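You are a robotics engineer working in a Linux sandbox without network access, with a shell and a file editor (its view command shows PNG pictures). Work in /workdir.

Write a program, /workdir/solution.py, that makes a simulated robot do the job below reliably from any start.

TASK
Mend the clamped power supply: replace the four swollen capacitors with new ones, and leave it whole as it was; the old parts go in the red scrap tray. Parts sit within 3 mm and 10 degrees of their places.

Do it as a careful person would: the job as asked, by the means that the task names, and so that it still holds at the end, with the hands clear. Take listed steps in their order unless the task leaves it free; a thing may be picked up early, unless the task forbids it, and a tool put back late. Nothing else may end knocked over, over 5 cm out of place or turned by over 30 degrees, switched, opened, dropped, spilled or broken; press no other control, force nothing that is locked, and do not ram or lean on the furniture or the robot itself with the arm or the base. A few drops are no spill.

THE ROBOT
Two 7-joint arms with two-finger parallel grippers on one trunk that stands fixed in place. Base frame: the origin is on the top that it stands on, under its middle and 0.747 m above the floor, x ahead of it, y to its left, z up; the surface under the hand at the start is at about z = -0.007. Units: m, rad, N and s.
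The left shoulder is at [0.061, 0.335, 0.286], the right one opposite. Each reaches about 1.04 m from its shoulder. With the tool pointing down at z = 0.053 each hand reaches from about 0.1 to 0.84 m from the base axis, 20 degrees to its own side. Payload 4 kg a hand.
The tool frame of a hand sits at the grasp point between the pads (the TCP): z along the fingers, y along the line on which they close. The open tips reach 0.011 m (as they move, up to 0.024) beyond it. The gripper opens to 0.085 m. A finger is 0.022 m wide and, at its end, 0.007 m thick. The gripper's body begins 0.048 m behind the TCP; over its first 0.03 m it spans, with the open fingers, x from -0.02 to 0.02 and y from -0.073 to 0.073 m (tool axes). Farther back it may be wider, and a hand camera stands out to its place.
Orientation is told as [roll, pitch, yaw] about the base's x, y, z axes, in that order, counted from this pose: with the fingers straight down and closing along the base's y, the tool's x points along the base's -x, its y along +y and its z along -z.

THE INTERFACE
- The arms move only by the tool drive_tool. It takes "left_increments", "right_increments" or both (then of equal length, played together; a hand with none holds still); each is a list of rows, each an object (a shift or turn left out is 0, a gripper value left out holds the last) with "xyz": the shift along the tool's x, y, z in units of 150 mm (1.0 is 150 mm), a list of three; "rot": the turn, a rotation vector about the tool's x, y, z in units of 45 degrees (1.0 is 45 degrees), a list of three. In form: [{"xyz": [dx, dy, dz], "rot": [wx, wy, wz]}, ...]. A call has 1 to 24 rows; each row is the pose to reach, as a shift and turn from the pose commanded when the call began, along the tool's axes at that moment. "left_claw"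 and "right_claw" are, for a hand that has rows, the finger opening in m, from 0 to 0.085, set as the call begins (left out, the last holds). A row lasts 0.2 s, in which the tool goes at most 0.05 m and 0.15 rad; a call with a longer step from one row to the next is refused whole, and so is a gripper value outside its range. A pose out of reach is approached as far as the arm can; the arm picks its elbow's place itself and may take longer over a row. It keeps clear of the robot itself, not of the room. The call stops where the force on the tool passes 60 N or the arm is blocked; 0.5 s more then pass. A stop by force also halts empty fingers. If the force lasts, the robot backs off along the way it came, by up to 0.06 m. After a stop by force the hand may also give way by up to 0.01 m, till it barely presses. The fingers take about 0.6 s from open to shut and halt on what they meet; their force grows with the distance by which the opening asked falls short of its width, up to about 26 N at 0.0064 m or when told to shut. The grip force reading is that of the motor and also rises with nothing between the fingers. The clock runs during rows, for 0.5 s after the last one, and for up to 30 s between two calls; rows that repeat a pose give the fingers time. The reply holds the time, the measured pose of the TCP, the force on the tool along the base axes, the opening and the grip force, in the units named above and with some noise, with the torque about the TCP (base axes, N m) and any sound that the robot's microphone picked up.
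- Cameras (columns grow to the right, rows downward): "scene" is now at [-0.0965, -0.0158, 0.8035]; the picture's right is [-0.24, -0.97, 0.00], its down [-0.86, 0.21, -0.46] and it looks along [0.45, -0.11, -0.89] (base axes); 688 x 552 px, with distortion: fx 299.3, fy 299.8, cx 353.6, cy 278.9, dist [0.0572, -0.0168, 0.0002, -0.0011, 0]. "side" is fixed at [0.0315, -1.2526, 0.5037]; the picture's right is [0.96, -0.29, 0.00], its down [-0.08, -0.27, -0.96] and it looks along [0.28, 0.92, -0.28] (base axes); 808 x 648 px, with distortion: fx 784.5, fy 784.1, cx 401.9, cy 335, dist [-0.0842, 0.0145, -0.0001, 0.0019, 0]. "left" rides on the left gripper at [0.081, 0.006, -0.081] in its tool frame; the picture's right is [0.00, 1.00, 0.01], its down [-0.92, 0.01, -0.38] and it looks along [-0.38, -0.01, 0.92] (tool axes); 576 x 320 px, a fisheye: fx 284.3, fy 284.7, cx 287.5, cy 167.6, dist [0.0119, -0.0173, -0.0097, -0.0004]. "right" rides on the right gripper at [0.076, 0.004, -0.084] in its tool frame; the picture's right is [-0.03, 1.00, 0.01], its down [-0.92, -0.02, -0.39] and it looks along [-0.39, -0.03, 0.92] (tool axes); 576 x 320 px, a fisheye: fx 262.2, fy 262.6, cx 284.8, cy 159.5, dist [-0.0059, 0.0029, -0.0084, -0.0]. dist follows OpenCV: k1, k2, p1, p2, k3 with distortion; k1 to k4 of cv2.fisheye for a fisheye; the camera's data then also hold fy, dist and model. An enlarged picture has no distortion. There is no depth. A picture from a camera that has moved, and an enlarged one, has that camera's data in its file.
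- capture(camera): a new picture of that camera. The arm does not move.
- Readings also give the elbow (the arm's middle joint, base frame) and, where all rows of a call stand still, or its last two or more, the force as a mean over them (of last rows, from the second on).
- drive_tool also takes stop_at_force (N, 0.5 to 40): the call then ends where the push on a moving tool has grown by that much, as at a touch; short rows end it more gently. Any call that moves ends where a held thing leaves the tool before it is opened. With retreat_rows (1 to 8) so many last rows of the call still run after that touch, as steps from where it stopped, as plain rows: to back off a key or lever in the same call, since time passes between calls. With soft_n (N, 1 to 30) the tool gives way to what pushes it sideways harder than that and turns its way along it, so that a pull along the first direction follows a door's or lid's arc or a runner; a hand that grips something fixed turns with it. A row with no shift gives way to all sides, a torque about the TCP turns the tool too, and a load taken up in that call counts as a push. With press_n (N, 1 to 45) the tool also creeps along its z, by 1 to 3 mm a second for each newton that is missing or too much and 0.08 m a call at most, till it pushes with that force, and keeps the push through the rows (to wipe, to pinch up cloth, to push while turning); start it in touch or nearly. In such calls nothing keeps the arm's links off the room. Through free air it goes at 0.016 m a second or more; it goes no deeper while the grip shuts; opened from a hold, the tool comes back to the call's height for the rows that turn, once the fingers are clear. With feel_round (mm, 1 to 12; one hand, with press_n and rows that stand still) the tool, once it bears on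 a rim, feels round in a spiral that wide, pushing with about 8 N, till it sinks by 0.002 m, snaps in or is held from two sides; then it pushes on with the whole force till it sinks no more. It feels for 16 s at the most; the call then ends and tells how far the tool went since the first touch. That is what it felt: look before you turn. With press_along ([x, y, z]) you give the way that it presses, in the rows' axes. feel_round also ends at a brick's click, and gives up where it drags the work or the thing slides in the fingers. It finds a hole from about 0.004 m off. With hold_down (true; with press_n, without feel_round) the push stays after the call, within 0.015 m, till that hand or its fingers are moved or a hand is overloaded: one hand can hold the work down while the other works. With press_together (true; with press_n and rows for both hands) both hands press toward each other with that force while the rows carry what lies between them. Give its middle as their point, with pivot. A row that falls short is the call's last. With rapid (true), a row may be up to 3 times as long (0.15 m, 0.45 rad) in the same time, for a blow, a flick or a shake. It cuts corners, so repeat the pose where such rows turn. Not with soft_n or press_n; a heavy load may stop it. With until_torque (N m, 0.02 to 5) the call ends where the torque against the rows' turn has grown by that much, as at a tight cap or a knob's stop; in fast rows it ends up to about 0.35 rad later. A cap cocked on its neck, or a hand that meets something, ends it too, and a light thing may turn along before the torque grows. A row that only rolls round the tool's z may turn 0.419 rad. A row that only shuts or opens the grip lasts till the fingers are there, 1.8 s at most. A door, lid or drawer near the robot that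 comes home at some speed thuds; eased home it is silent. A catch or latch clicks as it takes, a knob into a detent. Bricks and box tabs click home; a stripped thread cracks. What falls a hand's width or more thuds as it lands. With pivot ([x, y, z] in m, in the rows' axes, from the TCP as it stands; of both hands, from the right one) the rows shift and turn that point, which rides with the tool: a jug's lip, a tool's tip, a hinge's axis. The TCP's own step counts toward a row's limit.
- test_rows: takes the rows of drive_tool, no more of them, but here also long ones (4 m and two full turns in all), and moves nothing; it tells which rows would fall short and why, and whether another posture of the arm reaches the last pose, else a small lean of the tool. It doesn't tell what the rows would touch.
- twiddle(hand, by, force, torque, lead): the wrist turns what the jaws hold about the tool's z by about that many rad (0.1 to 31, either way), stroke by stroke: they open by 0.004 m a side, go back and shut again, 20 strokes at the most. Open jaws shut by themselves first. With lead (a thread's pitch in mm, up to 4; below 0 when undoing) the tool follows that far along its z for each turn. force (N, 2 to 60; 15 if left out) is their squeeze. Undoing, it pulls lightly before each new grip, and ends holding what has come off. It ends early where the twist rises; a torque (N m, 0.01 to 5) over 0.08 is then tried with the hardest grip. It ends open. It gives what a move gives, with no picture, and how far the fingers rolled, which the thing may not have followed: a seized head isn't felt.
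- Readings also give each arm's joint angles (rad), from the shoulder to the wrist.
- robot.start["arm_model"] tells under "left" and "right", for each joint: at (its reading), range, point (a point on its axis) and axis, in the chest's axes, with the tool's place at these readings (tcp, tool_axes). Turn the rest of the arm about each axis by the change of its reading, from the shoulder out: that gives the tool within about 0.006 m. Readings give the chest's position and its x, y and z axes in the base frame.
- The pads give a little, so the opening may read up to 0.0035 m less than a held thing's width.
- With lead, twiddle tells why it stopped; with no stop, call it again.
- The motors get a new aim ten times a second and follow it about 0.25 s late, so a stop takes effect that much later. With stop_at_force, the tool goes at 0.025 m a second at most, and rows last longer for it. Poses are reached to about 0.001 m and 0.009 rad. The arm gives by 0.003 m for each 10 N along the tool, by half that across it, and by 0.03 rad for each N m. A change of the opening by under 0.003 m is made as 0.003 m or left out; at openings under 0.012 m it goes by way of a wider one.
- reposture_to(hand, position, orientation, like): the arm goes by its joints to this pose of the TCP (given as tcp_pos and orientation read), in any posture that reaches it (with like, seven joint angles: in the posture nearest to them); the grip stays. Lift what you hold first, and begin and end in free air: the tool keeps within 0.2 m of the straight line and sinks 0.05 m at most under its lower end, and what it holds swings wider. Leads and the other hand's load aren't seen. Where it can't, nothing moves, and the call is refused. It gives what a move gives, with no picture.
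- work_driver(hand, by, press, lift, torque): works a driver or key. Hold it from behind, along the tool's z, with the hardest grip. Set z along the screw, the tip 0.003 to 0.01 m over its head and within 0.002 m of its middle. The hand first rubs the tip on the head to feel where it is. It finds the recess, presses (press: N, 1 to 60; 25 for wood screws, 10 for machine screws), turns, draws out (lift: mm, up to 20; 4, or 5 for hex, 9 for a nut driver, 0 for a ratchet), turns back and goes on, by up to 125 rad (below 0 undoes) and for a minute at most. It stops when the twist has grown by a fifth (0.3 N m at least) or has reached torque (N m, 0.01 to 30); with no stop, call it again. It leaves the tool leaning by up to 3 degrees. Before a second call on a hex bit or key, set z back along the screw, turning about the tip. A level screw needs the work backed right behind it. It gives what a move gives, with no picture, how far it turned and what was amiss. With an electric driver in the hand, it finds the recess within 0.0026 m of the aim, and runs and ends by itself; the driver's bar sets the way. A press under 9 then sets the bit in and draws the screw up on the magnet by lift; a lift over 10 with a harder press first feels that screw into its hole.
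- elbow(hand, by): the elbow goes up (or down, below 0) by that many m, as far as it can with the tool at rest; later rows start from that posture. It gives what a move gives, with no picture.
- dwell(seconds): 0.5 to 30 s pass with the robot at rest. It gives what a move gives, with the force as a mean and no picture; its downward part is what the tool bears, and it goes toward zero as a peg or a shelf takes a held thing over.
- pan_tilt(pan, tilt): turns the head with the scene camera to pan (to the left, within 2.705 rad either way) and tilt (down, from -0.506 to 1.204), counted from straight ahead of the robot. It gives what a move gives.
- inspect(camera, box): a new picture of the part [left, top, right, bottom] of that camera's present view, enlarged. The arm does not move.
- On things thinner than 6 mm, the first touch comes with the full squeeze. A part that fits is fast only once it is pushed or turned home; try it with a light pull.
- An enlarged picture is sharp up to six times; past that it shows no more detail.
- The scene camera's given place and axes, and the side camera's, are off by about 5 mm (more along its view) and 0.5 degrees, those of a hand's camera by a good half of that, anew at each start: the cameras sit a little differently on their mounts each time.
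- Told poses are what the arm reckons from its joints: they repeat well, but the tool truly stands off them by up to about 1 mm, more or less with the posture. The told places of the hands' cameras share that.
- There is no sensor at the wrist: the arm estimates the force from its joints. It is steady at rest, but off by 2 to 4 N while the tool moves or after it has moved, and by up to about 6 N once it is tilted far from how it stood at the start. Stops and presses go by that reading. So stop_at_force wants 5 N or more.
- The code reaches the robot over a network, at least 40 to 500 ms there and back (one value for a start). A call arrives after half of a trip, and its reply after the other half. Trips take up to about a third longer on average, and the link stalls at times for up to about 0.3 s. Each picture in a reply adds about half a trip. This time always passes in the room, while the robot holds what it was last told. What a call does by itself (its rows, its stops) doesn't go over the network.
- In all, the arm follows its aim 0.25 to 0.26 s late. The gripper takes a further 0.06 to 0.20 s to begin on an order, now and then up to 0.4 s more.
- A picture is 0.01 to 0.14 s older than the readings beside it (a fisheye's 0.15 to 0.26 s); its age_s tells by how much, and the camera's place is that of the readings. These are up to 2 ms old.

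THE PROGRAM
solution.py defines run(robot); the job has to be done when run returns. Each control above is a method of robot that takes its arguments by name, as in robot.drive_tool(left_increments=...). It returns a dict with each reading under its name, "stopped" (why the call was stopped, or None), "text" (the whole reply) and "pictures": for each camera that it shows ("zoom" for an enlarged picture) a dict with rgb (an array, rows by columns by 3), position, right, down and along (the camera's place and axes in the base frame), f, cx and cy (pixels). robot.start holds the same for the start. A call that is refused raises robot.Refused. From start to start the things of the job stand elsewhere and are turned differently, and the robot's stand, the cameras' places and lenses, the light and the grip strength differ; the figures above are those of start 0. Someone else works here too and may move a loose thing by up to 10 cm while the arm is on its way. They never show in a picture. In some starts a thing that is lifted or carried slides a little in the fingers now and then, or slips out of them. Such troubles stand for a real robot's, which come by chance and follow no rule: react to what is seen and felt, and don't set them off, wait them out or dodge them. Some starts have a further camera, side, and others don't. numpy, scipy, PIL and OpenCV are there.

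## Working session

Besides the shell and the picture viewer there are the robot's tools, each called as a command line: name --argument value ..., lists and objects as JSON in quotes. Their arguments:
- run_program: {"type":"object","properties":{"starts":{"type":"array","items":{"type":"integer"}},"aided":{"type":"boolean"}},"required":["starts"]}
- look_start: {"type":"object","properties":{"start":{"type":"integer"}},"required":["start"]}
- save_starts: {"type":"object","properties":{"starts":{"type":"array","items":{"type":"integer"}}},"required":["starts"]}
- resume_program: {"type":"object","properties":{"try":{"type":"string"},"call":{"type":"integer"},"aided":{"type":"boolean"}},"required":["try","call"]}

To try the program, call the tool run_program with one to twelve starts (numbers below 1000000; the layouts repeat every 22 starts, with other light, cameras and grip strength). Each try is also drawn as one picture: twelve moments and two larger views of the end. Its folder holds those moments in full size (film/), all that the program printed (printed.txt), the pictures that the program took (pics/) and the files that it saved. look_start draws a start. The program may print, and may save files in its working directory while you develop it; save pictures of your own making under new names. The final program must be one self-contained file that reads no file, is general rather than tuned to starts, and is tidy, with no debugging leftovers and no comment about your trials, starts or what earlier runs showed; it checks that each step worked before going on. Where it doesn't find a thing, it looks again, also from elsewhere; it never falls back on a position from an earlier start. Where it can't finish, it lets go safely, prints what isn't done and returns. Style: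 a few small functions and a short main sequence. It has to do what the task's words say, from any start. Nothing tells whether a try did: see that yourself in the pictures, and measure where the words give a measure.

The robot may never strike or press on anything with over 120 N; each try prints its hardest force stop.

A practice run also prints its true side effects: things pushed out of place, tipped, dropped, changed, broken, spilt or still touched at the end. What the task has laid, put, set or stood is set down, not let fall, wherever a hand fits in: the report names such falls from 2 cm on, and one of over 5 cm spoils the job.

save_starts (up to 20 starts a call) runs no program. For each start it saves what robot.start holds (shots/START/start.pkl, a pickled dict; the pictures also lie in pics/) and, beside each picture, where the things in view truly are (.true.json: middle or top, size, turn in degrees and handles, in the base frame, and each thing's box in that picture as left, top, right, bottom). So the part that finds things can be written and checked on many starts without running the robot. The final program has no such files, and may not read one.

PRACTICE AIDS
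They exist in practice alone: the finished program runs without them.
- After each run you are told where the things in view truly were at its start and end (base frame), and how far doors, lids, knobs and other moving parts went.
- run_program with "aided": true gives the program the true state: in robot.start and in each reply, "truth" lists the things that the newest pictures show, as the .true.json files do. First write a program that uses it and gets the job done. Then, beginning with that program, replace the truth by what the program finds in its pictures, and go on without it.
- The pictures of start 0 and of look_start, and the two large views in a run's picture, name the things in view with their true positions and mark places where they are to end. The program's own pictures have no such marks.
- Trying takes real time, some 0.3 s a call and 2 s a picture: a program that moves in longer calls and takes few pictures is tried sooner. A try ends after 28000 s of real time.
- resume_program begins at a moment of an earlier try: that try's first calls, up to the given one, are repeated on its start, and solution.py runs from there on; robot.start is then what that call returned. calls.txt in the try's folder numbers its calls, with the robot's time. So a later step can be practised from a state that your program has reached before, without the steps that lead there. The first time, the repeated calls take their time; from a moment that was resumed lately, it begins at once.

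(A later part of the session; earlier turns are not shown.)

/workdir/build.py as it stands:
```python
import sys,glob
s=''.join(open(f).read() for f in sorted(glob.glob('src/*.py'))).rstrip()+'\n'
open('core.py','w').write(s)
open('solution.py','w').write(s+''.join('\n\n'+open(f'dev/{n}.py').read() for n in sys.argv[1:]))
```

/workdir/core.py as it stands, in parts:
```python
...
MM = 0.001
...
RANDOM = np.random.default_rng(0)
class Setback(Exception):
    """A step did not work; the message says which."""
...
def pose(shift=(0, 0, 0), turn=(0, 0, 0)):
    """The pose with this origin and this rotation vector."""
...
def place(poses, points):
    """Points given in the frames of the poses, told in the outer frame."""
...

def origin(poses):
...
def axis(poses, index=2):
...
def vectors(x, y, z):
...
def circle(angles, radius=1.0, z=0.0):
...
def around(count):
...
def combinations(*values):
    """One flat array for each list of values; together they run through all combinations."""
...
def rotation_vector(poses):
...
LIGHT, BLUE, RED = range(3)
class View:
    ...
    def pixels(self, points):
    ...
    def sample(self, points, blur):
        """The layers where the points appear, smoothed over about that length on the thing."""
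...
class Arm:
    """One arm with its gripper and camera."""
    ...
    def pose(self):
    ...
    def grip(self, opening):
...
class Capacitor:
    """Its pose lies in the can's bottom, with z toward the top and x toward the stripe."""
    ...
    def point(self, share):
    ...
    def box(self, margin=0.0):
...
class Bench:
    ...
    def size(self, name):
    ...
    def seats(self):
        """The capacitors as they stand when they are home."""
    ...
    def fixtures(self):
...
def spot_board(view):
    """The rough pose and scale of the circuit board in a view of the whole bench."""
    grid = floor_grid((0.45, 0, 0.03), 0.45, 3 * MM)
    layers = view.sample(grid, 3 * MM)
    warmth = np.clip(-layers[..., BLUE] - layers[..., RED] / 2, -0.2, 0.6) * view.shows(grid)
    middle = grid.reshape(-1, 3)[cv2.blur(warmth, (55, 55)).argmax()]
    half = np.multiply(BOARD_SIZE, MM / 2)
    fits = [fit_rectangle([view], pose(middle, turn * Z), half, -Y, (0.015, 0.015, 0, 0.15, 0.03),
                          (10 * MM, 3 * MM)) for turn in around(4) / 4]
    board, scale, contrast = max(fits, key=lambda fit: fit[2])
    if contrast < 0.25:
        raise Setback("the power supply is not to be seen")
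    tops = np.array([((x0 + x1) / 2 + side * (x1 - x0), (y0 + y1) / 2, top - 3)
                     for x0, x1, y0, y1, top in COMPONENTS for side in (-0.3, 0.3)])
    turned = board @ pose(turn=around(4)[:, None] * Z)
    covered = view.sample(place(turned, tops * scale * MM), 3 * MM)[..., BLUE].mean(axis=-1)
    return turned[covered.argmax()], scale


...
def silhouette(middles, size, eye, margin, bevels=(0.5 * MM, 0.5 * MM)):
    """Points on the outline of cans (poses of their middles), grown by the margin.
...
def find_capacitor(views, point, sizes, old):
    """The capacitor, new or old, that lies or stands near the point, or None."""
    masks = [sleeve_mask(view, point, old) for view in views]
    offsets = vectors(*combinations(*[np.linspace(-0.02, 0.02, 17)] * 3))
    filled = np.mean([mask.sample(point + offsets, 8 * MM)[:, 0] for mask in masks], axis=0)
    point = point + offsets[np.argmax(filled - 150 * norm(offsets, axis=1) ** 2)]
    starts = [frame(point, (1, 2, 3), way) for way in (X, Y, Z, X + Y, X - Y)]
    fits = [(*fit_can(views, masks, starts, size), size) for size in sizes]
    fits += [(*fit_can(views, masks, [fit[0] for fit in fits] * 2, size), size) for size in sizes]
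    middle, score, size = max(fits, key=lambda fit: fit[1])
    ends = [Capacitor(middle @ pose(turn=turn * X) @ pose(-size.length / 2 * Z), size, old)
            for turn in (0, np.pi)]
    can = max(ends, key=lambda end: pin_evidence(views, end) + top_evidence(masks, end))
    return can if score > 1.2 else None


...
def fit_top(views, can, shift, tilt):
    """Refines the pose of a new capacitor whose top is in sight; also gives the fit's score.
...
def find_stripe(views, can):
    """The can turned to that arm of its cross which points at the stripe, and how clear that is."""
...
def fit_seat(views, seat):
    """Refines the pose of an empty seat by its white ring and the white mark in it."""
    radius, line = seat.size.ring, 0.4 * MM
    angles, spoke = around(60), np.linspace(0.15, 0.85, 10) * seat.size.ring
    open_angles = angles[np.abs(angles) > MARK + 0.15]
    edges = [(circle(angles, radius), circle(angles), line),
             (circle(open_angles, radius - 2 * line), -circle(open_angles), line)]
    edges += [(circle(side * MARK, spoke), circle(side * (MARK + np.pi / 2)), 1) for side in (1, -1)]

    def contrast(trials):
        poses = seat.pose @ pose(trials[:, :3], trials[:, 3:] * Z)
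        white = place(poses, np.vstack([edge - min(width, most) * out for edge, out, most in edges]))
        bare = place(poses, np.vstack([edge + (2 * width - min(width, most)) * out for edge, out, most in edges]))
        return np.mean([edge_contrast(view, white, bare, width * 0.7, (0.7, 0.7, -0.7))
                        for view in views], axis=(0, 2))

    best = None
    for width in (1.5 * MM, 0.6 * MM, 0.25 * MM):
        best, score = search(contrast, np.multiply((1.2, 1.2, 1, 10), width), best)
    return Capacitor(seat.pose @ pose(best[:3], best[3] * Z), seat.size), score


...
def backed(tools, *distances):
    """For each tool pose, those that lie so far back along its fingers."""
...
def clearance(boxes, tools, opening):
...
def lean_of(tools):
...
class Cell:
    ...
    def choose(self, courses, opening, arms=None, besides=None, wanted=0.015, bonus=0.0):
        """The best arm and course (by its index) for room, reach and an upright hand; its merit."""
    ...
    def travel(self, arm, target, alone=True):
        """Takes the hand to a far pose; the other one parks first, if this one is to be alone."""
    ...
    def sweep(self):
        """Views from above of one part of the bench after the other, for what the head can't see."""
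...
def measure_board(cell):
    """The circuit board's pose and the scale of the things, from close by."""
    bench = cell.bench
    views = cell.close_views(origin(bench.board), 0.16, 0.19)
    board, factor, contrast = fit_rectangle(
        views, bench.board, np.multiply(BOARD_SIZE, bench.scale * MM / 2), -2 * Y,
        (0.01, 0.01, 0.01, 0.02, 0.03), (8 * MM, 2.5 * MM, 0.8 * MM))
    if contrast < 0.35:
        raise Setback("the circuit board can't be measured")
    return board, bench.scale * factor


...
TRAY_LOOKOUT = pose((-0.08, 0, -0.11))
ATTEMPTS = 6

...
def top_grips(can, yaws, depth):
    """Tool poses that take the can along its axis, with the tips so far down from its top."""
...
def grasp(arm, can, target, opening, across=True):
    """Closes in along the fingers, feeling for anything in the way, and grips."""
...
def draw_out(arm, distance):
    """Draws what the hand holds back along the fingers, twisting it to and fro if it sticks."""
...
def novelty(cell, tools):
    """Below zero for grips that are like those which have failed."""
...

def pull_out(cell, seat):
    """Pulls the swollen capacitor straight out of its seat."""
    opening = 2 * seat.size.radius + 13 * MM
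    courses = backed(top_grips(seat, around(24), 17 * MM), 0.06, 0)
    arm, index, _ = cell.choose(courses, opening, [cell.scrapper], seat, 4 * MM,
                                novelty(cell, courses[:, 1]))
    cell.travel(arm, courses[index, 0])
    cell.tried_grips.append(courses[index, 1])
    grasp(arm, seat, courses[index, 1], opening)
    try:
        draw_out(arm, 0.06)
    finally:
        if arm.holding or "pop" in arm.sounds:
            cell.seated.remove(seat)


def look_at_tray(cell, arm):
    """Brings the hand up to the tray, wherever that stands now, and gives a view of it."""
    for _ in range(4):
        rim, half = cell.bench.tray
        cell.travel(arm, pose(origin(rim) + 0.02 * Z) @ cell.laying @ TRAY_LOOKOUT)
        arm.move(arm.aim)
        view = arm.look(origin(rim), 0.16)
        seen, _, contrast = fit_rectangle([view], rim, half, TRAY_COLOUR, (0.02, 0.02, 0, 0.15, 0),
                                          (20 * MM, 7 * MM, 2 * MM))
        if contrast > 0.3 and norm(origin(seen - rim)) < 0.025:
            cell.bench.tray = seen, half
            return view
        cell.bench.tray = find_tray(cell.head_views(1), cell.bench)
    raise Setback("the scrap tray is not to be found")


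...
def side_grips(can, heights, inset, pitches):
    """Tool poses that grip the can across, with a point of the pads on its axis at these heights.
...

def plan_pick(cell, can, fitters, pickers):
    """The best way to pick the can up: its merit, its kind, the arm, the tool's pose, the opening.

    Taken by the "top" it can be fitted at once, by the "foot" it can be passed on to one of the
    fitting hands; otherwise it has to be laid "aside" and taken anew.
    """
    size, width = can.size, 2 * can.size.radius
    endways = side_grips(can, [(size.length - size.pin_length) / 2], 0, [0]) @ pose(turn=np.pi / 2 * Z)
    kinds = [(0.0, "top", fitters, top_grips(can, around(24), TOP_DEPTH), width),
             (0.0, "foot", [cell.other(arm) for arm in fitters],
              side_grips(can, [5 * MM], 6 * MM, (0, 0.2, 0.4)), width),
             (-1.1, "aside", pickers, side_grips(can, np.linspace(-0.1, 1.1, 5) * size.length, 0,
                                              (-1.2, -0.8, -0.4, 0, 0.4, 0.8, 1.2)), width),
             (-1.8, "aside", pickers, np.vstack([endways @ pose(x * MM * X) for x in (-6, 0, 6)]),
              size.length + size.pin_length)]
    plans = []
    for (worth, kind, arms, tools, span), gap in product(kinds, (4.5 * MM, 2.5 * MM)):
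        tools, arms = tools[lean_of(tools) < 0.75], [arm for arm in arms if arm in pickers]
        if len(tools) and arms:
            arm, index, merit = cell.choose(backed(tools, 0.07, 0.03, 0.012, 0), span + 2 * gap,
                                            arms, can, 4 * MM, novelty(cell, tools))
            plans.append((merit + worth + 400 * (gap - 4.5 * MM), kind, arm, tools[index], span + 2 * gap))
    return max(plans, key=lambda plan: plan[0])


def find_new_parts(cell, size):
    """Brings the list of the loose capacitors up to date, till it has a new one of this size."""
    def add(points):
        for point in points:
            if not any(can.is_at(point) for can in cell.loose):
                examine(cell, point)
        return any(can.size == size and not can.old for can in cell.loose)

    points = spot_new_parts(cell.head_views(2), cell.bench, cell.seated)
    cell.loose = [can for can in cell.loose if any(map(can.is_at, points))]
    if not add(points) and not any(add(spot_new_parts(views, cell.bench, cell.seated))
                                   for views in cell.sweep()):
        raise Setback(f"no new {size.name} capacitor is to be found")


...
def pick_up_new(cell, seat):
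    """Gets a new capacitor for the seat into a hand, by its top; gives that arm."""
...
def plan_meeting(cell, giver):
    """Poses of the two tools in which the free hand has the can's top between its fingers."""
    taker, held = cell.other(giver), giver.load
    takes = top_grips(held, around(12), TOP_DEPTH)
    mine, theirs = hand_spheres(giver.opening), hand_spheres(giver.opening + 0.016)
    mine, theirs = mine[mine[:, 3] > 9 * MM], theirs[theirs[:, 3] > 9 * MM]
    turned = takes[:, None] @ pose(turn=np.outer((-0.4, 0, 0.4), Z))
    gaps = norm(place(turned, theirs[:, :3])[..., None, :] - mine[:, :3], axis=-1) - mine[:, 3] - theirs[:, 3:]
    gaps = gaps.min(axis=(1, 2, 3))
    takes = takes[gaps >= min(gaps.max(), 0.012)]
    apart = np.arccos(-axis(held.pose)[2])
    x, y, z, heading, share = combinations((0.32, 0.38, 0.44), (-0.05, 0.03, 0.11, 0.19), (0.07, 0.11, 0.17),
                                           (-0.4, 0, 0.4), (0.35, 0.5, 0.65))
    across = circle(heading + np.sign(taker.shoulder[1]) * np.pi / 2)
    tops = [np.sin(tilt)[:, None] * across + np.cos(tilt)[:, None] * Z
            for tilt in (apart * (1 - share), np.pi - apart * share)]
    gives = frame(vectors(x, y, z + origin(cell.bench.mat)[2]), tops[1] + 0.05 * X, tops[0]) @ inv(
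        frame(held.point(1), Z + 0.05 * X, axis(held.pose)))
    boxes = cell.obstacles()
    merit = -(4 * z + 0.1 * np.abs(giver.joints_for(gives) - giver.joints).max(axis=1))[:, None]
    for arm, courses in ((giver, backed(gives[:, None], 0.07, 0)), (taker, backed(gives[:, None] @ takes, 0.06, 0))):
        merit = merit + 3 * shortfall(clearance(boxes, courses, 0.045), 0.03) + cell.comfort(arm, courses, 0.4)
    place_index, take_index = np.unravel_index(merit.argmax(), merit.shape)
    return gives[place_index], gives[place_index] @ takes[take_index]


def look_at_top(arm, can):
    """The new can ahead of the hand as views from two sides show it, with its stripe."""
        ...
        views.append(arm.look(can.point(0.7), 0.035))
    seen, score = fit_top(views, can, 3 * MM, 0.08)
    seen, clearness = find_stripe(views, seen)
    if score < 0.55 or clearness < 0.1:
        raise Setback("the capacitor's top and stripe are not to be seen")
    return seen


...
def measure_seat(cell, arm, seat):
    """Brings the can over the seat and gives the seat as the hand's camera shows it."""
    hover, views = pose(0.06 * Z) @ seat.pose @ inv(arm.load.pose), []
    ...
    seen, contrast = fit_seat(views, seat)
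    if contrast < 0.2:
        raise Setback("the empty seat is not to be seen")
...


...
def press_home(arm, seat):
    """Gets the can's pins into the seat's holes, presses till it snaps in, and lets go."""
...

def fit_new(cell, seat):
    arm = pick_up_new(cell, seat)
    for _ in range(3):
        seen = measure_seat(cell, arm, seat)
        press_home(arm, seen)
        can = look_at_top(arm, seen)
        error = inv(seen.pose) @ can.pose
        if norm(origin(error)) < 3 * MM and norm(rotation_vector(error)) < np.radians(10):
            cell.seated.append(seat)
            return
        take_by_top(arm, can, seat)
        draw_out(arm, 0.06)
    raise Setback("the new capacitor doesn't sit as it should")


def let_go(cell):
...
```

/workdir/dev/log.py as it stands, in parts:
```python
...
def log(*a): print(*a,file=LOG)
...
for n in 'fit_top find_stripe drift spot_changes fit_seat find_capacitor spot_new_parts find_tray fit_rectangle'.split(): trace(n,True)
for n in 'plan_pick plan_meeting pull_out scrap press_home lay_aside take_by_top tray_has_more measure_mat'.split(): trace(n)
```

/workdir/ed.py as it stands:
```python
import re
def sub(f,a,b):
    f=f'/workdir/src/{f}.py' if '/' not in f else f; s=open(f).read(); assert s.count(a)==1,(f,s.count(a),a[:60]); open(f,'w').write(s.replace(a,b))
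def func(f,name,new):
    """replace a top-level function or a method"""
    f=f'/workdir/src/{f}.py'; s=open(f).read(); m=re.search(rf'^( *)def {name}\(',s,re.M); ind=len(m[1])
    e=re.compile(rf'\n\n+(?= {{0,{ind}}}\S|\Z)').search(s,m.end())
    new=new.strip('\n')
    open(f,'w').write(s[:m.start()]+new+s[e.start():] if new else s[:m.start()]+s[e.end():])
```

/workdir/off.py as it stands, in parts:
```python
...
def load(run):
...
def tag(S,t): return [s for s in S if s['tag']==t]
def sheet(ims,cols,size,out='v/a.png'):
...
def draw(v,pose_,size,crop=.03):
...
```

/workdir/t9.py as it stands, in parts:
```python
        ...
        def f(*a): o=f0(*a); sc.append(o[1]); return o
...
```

View /workdir/v/a.png

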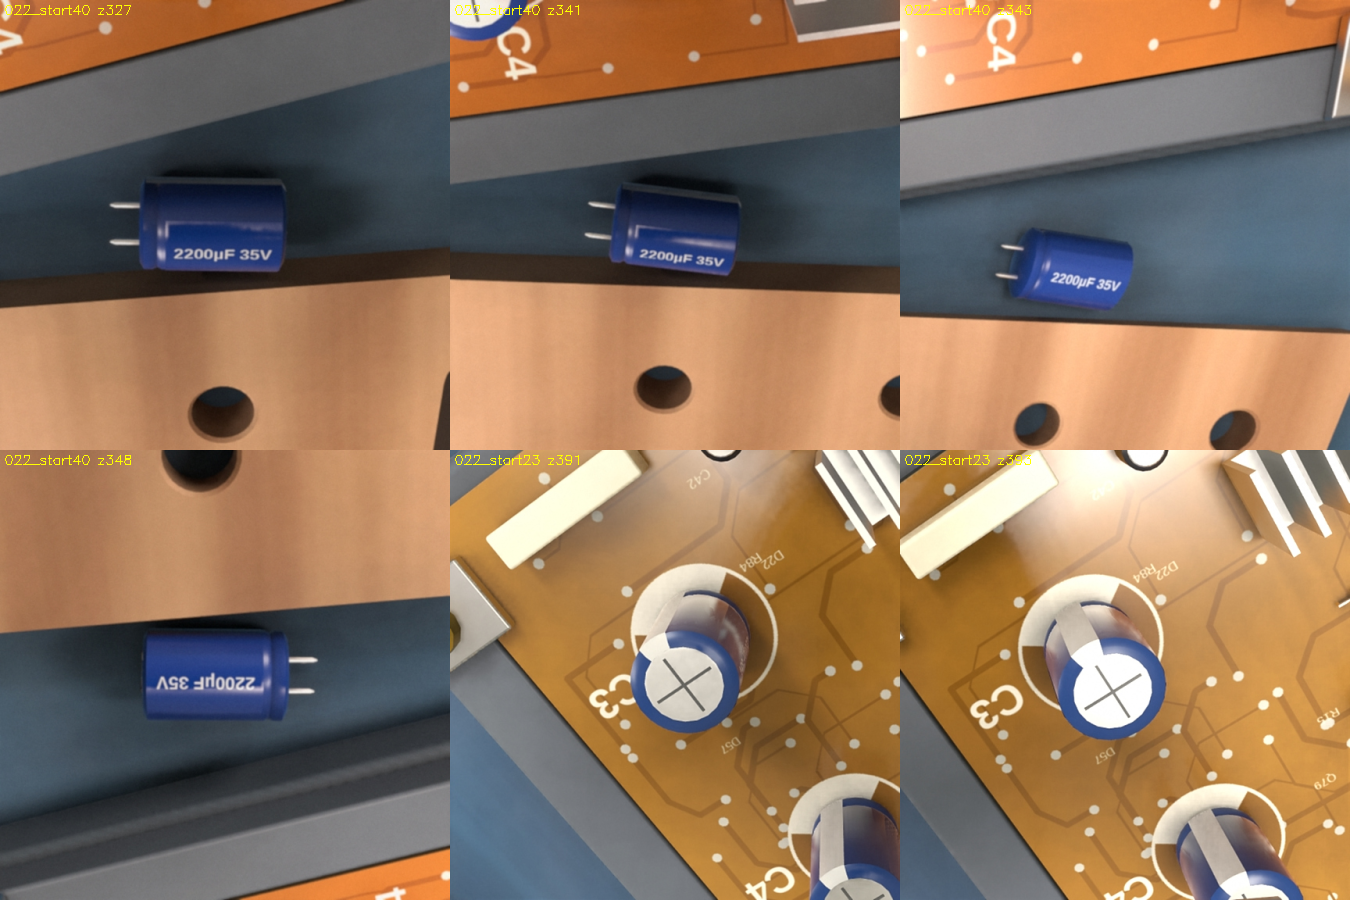

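```bash
cd /workdir && cat > tt.py <<'E'
from off import *; import core
from core import *
S=load('022_start40'); b=tag(S,'bench')[0]['bench']; s=tag(S,'find_capacitor')[5]; can=s['out']; size=can.size
print(place(inv(b.board),can.point(.5))*1e3/b.scale, place(inv(b.mat),can.point(.5))*1e3/b.scale)
endways = side_grips(can, [(size.length - size.pin_length) / 2], 0, [0]) @ pose(turn=np.pi / 2 * Z)
F=b.fixtures()
for x in (-6,-3,0,3,6):
    t=endways@pose(x*MM*X); t=t[lean_of(t)<.1]
    for T in t:
        c=np.array([clearance([f],backed(T,.07,.03,.012,0),.0415).min() for f in F]); print(x,origin(T)*1e3,c.argmin(),round(c.min()*1e3,1),np.argsort(c)[1],round(np.sort(c)[1]*1e3,1))
ims=[]
for v in s['args'][0]+[tag(S,'drift')[-3]['args'][0]]:
    im=v.rgb.copy()
    for m,h in F[2:4]:
        for z,c in ((h[2],(0,255,0)),(origin(b.mat)[2]-origin(m)[2],(255,0,0))):
            C=np.array([[-1,-1],[1,-1],[1,1],[-1,1],[-1,-1]])*h[:2]; P=np.vstack([np.linspace(C[i],C[i+1],60) for i in range(4)]); P=place(m,np.c_[P,np.full(len(P),z)])
            for u in v.pixels(P): cv2.circle(im,tuple(int(a) for a in np.clip(u,-9999,9999)),2,c,-1)
    ims.append(im)
sheet(ims,4,380)
E
python tt.py
```

```text
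[[136.2  22.7 -16.8]] [[276.2 -65.9   9.2]]
-6 [252.6 -83.6  38.3] 3 -2.2 0 3.6
-6 [252.6 -83.6  36.3] 3 -2.2 0 1.6
-6 [240.7 -82.3  38.4] 2 -7.6 0 3.7
-6 [240.7 -82.2  36.4] 2 -7.6 0 1.7
-3 [249.6 -83.3  38.3] 3 0.7 2 1.4
-3 [249.6 -83.2  36.3] 3 0.7 2 1.3
-3 [243.6 -82.6  38.4] 2 -4.6 0 3.7
-3 [243.6 -82.6  36.4] 2 -4.6 0 1.7
0 [246.6 -83.   38.4] 2 -1.6 3 3.6
0 [246.6 -82.9  36.4] 2 -1.6 0 1.6
0 [246.6 -83.   38.4] 2 -1.6 3 3.6
0 [246.6 -82.9  36.4] 2 -1.6 0 1.6
3 [243.6 -82.6  38.4] 2 -4.6 0 3.7
3 [243.6 -82.6  36.4] 2 -4.6 0 1.7
3 [249.6 -83.3  38.3] 3 0.7 2 1.4
3 [249.6 -83.2  36.3] 3 0.7 2 1.3
6 [240.7 -82.3  38.4] 2 -7.6 0 3.7
6 [240.7 -82.2  36.4] 2 -7.6 0 1.7
6 [252.6 -83.6  38.3] 3 -2.2 0 3.6
6 [252.6 -83.6  36.3] 3 -2.2 0 1.6
```

View /workdir/v/a.png

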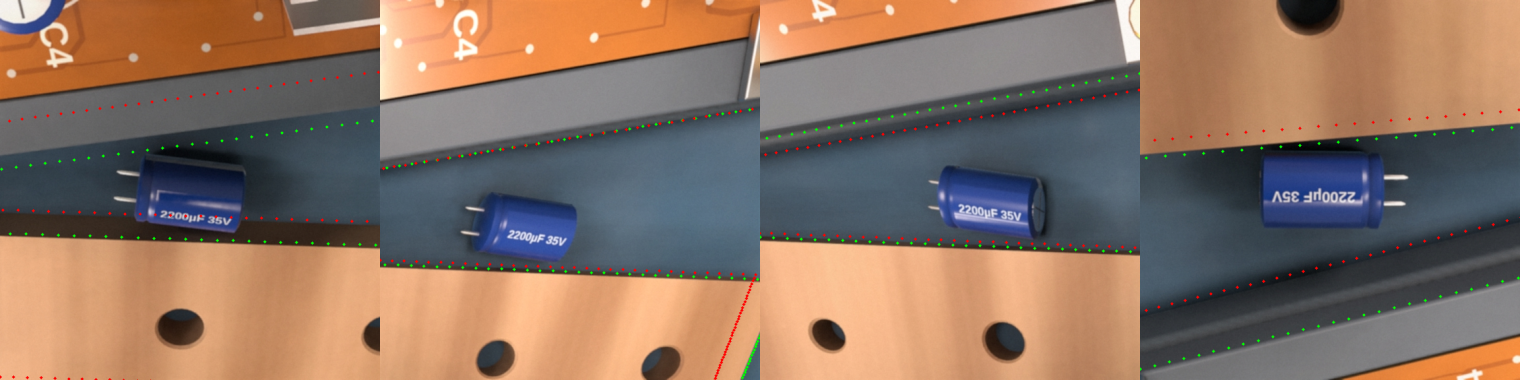

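```bash
cd /workdir && cat > t10.py <<'E'
import sys
from off import *; import core
from core import *
from collections import defaultdict
D=defaultdict(list)
for d in sorted(sum((glob.glob(f'runs/{a}*') for a in sys.argv[1:]),[])):
    run=d[5:]; S=load(run); b=tag(S,'bench')
    if not b: continue
    b=b[0]['bench']
    for s in S:
        t=s['tag']
        if t=='fit_rectangle':
            a=s['args']; D[f'rect n{len(a[0])} {np.array(a[5])*1e3} {a[3]}'].append((s['out'][2],run))
        if t=='fit_top':
            v,c=s['args'][:2]; o,sc=s['out']; seat=any(norm(origin(x.pose-c.pose))<.005 for x in b.seats())
            k='load' if len(v)==1 else 'seated' if seat else 'meet'
            D['top '+k].append((sc,run)); e=(o.point(1)-c.point(1))*1e3
            D[k+' dxy'].append((norm(e[:2]),run)); D[k+' dz'].append((e[2],run)); D[k+' tilt'].append((np.degrees(norm(axis(o.pose)-axis(c.pose))),run))
            if k!='meet': D[k+' yaw'].append((np.degrees(rotation_vector(inv(c.pose)@o.pose)[2]),run))
        if t=='find_stripe': D['stripe '+k].append((s['out'][1],run))
        if t=='fit_seat':
            D['seat'].append((s['out'][1],run)); e=origin(s['out'][0].pose-s['args'][1].pose)*1e3; D['seat dxy'].append((norm(e[:2]),run)); D['seat dz'].append((e[2],run))
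        if t=='drift': D['drift'].append((99 if s['out'] is None else norm(s['out'])*1e3,run))
np.set_printoptions(precision=2)
for k,v in sorted(D.items()):
    v.sort(); print(k,len(v),np.percentile([x[0] for x in v],(0,3,50,97,100)),v[0][1],v[-1][1])
E
python t10.py 021 022
```

```text
drift 131 [0.08 0.13 0.69 1.98 3.18] 022_start40 021_start38
load dxy 188 [ 0.06  0.09  0.47  1.65 10.87] 021_start37 021_start33
load dz 188 [-3.47 -1.04  0.19  2.32 17.8 ] 021_start25 021_start33
load tilt 188 [ 0.02  0.05  0.43  9.62 16.07] 021_start25 022_start41
load yaw 188 [-38.47  -1.19  -0.     0.69  13.  ] 021_start33 021_start25
meet dxy 86 [0.08 0.27 1.78 3.24 4.19] 021_start39 022_start40
meet dz 86 [-1.57 -1.36  0.31  3.13  3.9 ] 021_start33 021_start33
meet tilt 86 [ 0.33  0.42  2.56 14.3  18.37] 021_start30 021_start37
rect n1 [1.5 0.6 0.2] None 48 [0.72 0.74 0.82 0.88 0.88] 022_start40 021_start36
rect n1 [10.   4.   1.5] [-0. -2. -0.] 24 [0.43 0.47 0.59 0.68 0.69] 022_start23 022_start34
rect n1 [10.  3.] [-0. -1. -0.] 96 [0.34 0.38 0.45 0.56 0.66] 022_start24 022_start34
rect n1 [20.   7.   2.5] [0, 2, -1] 48 [0.24 0.33 0.39 0.49 0.51] 022_start23 022_start35
rect n1 [20.  7.  2.] [0, -0.5, 1] 208 [0.36 0.37 0.73 0.84 0.85] 021_start27 021_start36
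rect n3 [5. 2. 1.] [1, -1, 0] 24 [0.46 0.48 0.57 0.67 0.67] 021_start36 021_start28
rect n3 [8.  2.5 0.8] [-0. -2. -0.] 24 [0.49 0.5  0.58 0.67 0.69] 021_start32 022_start34
seat 88 [0.51 0.54 0.7  0.82 0.84] 022_start24 021_start37
seat dxy 88 [0.12 0.24 0.79 1.83 3.48] 022_start23 021_start28
seat dz 88 [-1.25 -1.01  0.13  1.51  2.03] 022_start43 022_start37
seated dxy 89 [0.06 0.09 0.47 2.44 3.58] 021_start22 021_start28
seated dz 89 [-3.   -1.1   0.37  1.83  2.9 ] 022_start23 022_start23
seated tilt 89 [0.25 0.45 1.13 5.02 7.41] 021_start28 022_start23
seated yaw 89 [-0.5 -0.  -0.   0.5  1. ] 022_start23 021_start28
stripe meet 86 [0.14 0.24 0.65 0.88 0.91] 022_start38 022_start41
stripe seated 89 [0.2  0.27 0.56 0.81 0.85] 021_start37 022_start28
top load 188 [0.52 1.02 1.2  1.33 1.36] 021_start33 021_start36
top meet 86 [0.61 0.68 0.94 1.23 1.35] 021_start32 021_start28
top seated 89 [0.94 1.01 1.18 1.32 1.37] 022_start23 022_start28
```

```bash
cd /workdir && cat > t11.py <<'E'
import sys
from off import *; import core
from core import *
R=[]
for d in sorted(sum((glob.glob(f'runs/{a}*') for a in sys.argv[1:]),[])):
    run=d[5:]; S=load(run); b=tag(S,'bench')[0]['bench']; F=tag(S,'fit_top')
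    for s,nx in zip(F,F[1:]):
        v,c=s['args'][:2]; o,sc=s['out']
        if len(v)==2 and len(nx['args'][0])==1:
            R.append((np.degrees(norm(axis(nx['out'][0].pose)-axis(nx['args'][1].pose))),np.degrees(norm(axis(o.pose)-axis(c.pose))),sc,run,s,nx))
R.sort(key=lambda r:-r[0]); ims=[]
print(np.percentile([r[0] for r in R],(25,50,75,90)))
for r in R[:8]:
    print(np.array(r[:2]),round(r[2],2),r[3],r[4]['args'][0][0].p['n'])
    o=r[4]['out'][0]; ims+=[draw(v,o.pose,o.size,.03) for v in r[4]['args'][0]]; o=r[5]['out'][0]; ims.append(draw(r[5]['args'][0][0],o.pose,o.size,.03))
sheet(ims,6,250)
E
python t11.py 022
```

```text
[0.7 1.2 5.  8.9]
[16.1 18.2] 0.77 022_start41 259
[15.5 14. ] 0.74 022_start35 166
[10.8 11.2] 0.61 022_start41 406
[9.4 5. ] 1.15 022_start23 395
[9.3 7.7] 0.7 022_start34 176
[8.6 8.6] 0.81 022_start37 268
[7.5 7.9] 0.77 022_start23 217
[7.2 3.6] 1.05 022_start35 333
```

View /workdir/v/a.png

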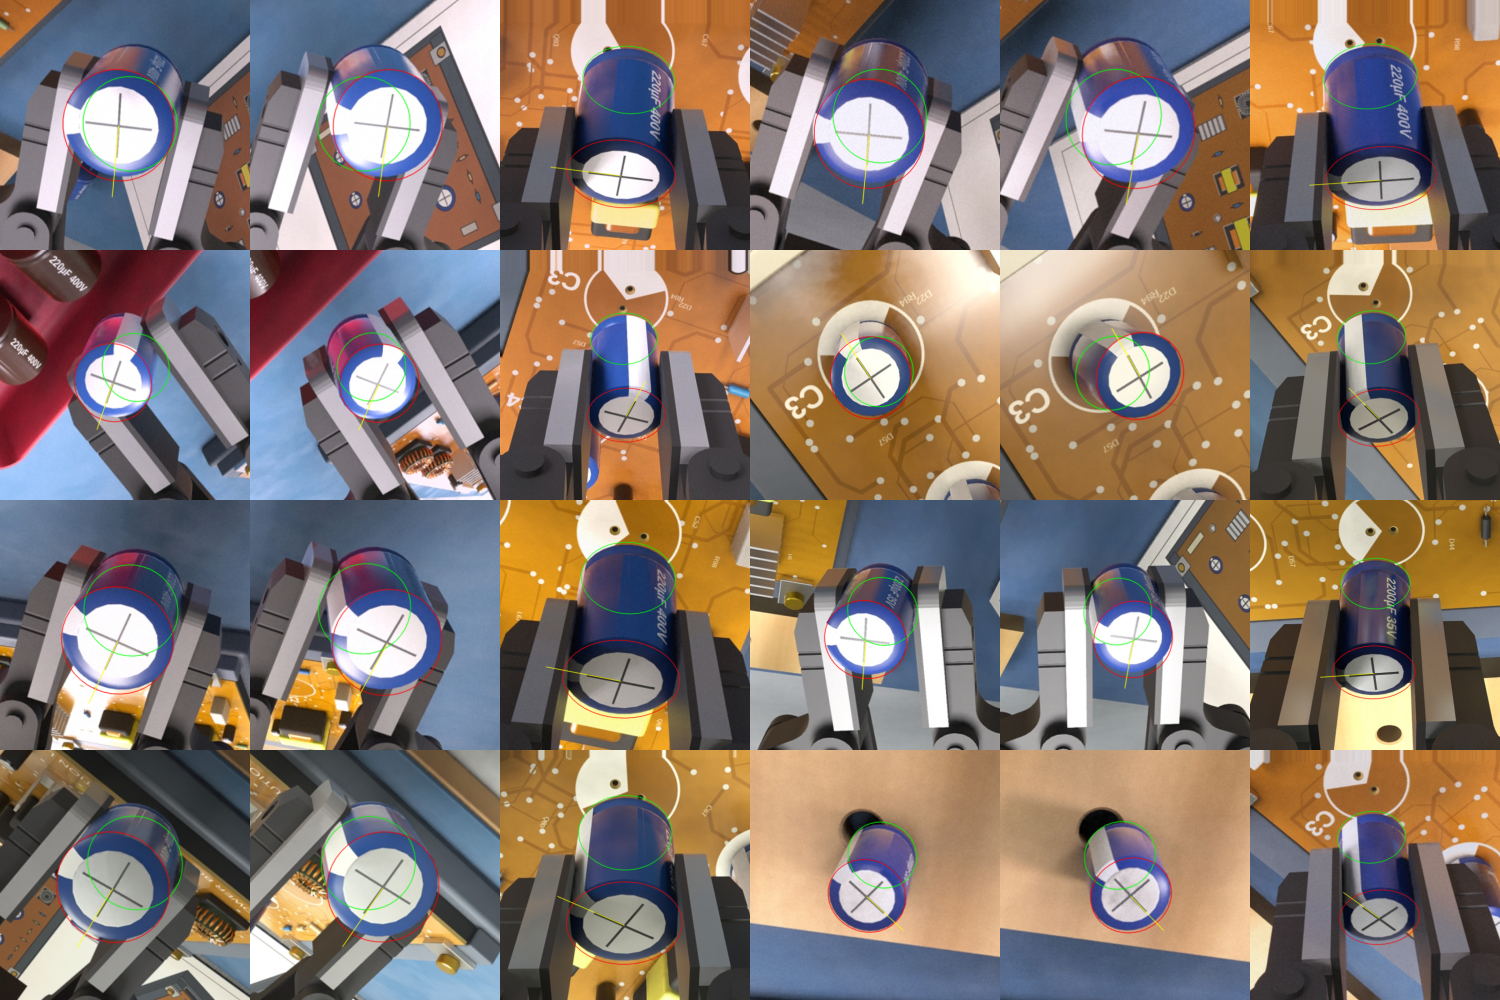

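```bash
cd /workdir && cat > t12.py <<'E'
import sys
from off import *; import core
from core import *
from multiprocessing import Pool
cv2.setNumThreads(1)
def job(d):
    R=[]
    run=d[5:]; S=load(run); F=tag(S,'fit_top')
    for s,nx in zip(F,F[1:]):
        v,c=s['args'][:2]; o,sc=s['out']
        if len(v)==2 and len(nx['args'][0])==1:
            st=find_stripe(v,o)[0]
            true=st.pose@inv(nx['args'][1].pose)@nx['out'][0].pose
            row=[]
            for tilt in (.08,.05,.03):
                o2,s2=fit_top(v,c,3*MM,tilt); row+=[np.degrees(norm(axis(true)-axis(o2.pose))),s2]
            st2,cl=find_stripe(v,o2); row+=[cl,axis(st2.pose,0)@axis(st.pose,0),norm(o2.point(1)-o.point(1))*1e3]
            for off in (.006,.012,.025):
                o3,s3=fit_top(v,replace(c,pose=c.pose@pose(circle(RANDOM.uniform(0,7),off))),3*MM,.03); ok=norm(o3.point(1)-o2.point(1))<.003
                row+=[ok,0 if ok else s3]
            R.append(row)
    return R
with Pool(2) as p: R=np.array(sum(p.map(job,sorted(sum((glob.glob(f'runs/{a}*') for a in sys.argv[1:]),[])),1),[]))
np.set_printoptions(precision=2)
print(len(R)); print(np.percentile(R,(0,2,10,50,90,100),axis=0)); print(R.mean(axis=0))
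E
OMP_NUM_THREADS=1 timeout 570 python t12.py 022 021_start3
```

```text
74
[[ 0.12  0.57  0.13  0.62  0.06  0.58  0.13  0.99  0.    1.    0.    0.    0.    0.    0.  ]
 [ 0.2   0.61  0.19  0.65  0.14  0.61  0.19  0.99  0.01  1.    0.    0.    0.    0.    0.  ]
 [ 0.47  0.73  0.4   0.7   0.31  0.72  0.39  1.    0.02  1.    0.    0.    0.    0.    0.07]
 [ 1.11  0.94  0.97  0.93  0.88  0.91  0.64  1.    0.07  1.    0.    1.    0.    0.    0.14]
 [ 9.01  1.11  7.08  1.09  4.52  1.09  0.83  1.    0.75  1.    0.    1.    0.19  0.    0.21]
 [19.07  1.24  9.88  1.23 11.2   1.2   0.91  1.    1.82  1.    0.    1.    0.31  1.    0.3 ]]
[3.51 0.92 2.35 0.92 1.78 0.91 0.63 1.   0.24 1.   0.   0.69 0.05 0.04 0.14]
```

```bash
cd /workdir && python - <<'E'
from ed import *
sub('f_work','fit_top(views, can, 3 * MM, 0.08)','fit_top(views, can, 3 * MM, 0.03)')
sub('f_work','score < 0.55 or','score < 0.45 or')
sub('f_work','ATTEMPTS = 6','ATTEMPTS = 8')
sub('f_work','contrast > 0.3 and','contrast > 0.25 and')
sub('e_cell','''    if contrast < 0.35:
        raise Setback("the circuit''','''    if contrast < 0.28:
        raise Setback("the circuit''')
sub('e_cell','''    if contrast < 0.35:
        raise Setback("the wooden''','''    if contrast < 0.28:
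        raise Setback("the wooden''')
sub('c_bench','if contrast < 0.25:','if contrast < 0.2:')
func('f_work','pull_out','''
def hover_over(cell, seat, arms):
    """Brings a hand over the seated can; gives the arm and the tool's pose and opening to grip it."""
    opening = 2 * seat.size.radius + 13 * MM
    courses = backed(top_grips(seat, around(24), 17 * MM), 0.06, 0)
    arm, index, _ = cell.choose(courses, opening, arms, seat, 4 * MM, novelty(cell, courses[:, 1]))
    cell.travel(arm, courses[index, 0])
    cell.tried_grips.append(courses[index, 1])
    return arm, courses[index, 1], opening


def pull_out(cell, seat, arms):
    """Pulls the capacitor straight out of its seat."""
    arm, target, opening = hover_over(cell, seat, arms)
    grasp(arm, seat, target, opening)
    try:
        draw_out(arm, 0.06)
    finally:
        if arm.holding or "pop" in arm.sounds:
            cell.seated.remove(seat)
''')
sub('f_work','        pull_out(cell, seat)\n','        pull_out(cell, seat, [cell.scrapper])\n')
func('f_work','fit_new','''
def fit_new(cell, seat):
    """Fits a new capacitor, and looks that it stands in the seat with its stripe to the mark."""
    arms = cell.arms
    if seat not in cell.seated:
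        arms = [pick_up_new(cell, seat)]
        seat.pose = measure_seat(cell, *arms, seat)
        press_home(*arms, seat)
        cell.seated.append(seat)
    can = look_at_top(hover_over(cell, seat, arms)[0], seat)
    turn = rotation_vector(inv(seat.pose) @ can.pose)[2]
    if norm((can.point(1) - seat.point(1))[:2]) > 3 * MM or abs(turn) > np.radians(10):
        pull_out(cell, seat, arms)
        raise Setback("the new capacitor doesn't sit as it should")
''')
sub('f_work','gives the seat as the hand\'s camera shows it','gives the seat\'s pose as the hand\'s camera shows it')
sub('d_parts','return Capacitor(seat.pose @ pose(best[:3], best[3] * Z), seat.size), score','return seat.pose @ pose(best[:3], best[3] * Z), score')
sub('f_work','''    endways = side_grips(can, [(size.length - size.pin_length) / 2], 0, [0]) @ pose(turn=np.pi / 2 * Z)
''','')
sub('f_work','''np.vstack([endways @ pose(x * MM * X) for x in (-6, 0, 6)]),
              size''','end_grips(can), size')
sub('f_work','def plan_pick(','''def end_grips(can):
    """Tool poses that grip the can between its top and the tips of its pins."""
    across = side_grips(can, [(can.size.length - can.size.pin_length) / 2], 0, [0])
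    offset, yaw = combinations(np.linspace(-6, 6, 5) * MM, np.pi / 2 + np.array([-0.15, 0, 0.15]))
    return np.vstack(across[:, None] @ pose(vectors(0, offset, 0), vectors(0, 0, yaw)))


def plan_pick(''')
sub('f_work','''for views in cell.sweep()):
''','''for views in cell.sweep()):
        cell.loose.clear()
''')
sub('f_work','apart = np.arccos(-axis(held.pose)[2])','apart = lean_of(held.pose)')
E
python build.py log mech; python lint.py | tail -5
cat > tt.py <<'E'
from off import *; import core
from core import *
import re
# colour of old cans in the tray pictures and of new cans
B=[]
for d in sorted(glob.glob('runs/022_*')):
    S=load(d[5:]); r=[]
    for s in tag(S,'find_capacitor'):
        if s['out']:
            c=s['out']; r.append(np.median([v.sample(silhouette(c.box()[0][None],c.size,v.eye,-4*MM),MM)[...,BLUE] for v in s['args'][0]]))
    b=tag(S,'bench')[0]['bench']; views=[s for s in tag(S,'fit_rectangle') if len(s['args'][0])==3][0]['args'][0]
    print(d,np.array([min(r),max(r)])*100)
E
python tt.py
```

```text
undefined set()
unused set()
lines 1396 long 46
runs/022_start23 [51.8 60.1]
runs/022_start24 [73.  96.4]
runs/022_start27 [68.8 89.1]
runs/022_start28 [ 57.1 104. ]
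runs/022_start34 [59.7 75.5]
runs/022_start35 [13.6 80.3]
runs/022_start37 [64.4 87.6]
runs/022_start38 [52.5 80.8]
runs/022_start40 [60.4 73. ]
runs/022_start41 [60.2 78.4]
runs/022_start42 [ 93.9 105.6]
runs/022_start43 [ 73.6 102.8]
```

```bash
cd /workdir && python - <<'E'
from ed import *
sub('d_parts','''    return can if score > 1.2 else None
''','''    sleeve = [view.sample(silhouette(middle[None], size, view.eye, -4 * MM), MM) for view in views]
    blue = np.percentile(np.array(sleeve)[..., BLUE], 80) > 0.35
    return can if score > 1.2 and blue != old else None
''')
E
cat > dev/drop.py <<'E'
_rng=np.random.default_rng()
_swing=Arm.swing; _scrap=scrap; _ho=hand_over; _ms=measure_seat
PLAN={'old':int(_rng.integers(4)),'new':int(_rng.integers(6))}; ARMED=[]
def swing(self,joints,halvings=2):
    if ARMED and self.holding:
        ARMED.clear(); share=_rng.uniform(.05,1)
        _swing(self,self.joints+share*(joints-self.joints))
        log('PRINT DROP',origin(self.pose)*1e3); self.grip(self.opening+.008); self.grip(0)
        raise Setback('test drop')
    _swing(self,joints,halvings)
Arm.swing=swing
def _count(kind,f):
    def g(*a):
        if PLAN[kind]==0: ARMED.append(1)
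        PLAN[kind]-=1
        return f(*a)
    return g
scrap=_count('old',_scrap); hand_over=_count('new',_ho); measure_seat=_count('new',_ms)
ATTEMPTS=4
E
sed -i "s/'plan_pick plan_meeting pull_out/'plan_pick plan_meeting pick_up_stray pull_out/" dev/log.py; ls -la dev; python build.py log mech drop
```

```text
total 28
drwxr-xr-x  2 agent agent 4096 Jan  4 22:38 .
drwxr-xr-x 11 agent agent 4096 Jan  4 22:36 ..
-rw-r--r--  1 agent agent 1290 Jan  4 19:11 collect.py
-rw-r--r--  1 agent agent  749 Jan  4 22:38 drop.py
-rw-r--r--  1 agent agent 3424 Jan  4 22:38 log.py
-rw-r--r--  1 agent agent  419 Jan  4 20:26 mech.py
-rw-r--r--  1 agent agent   25 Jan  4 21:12 x.py
```

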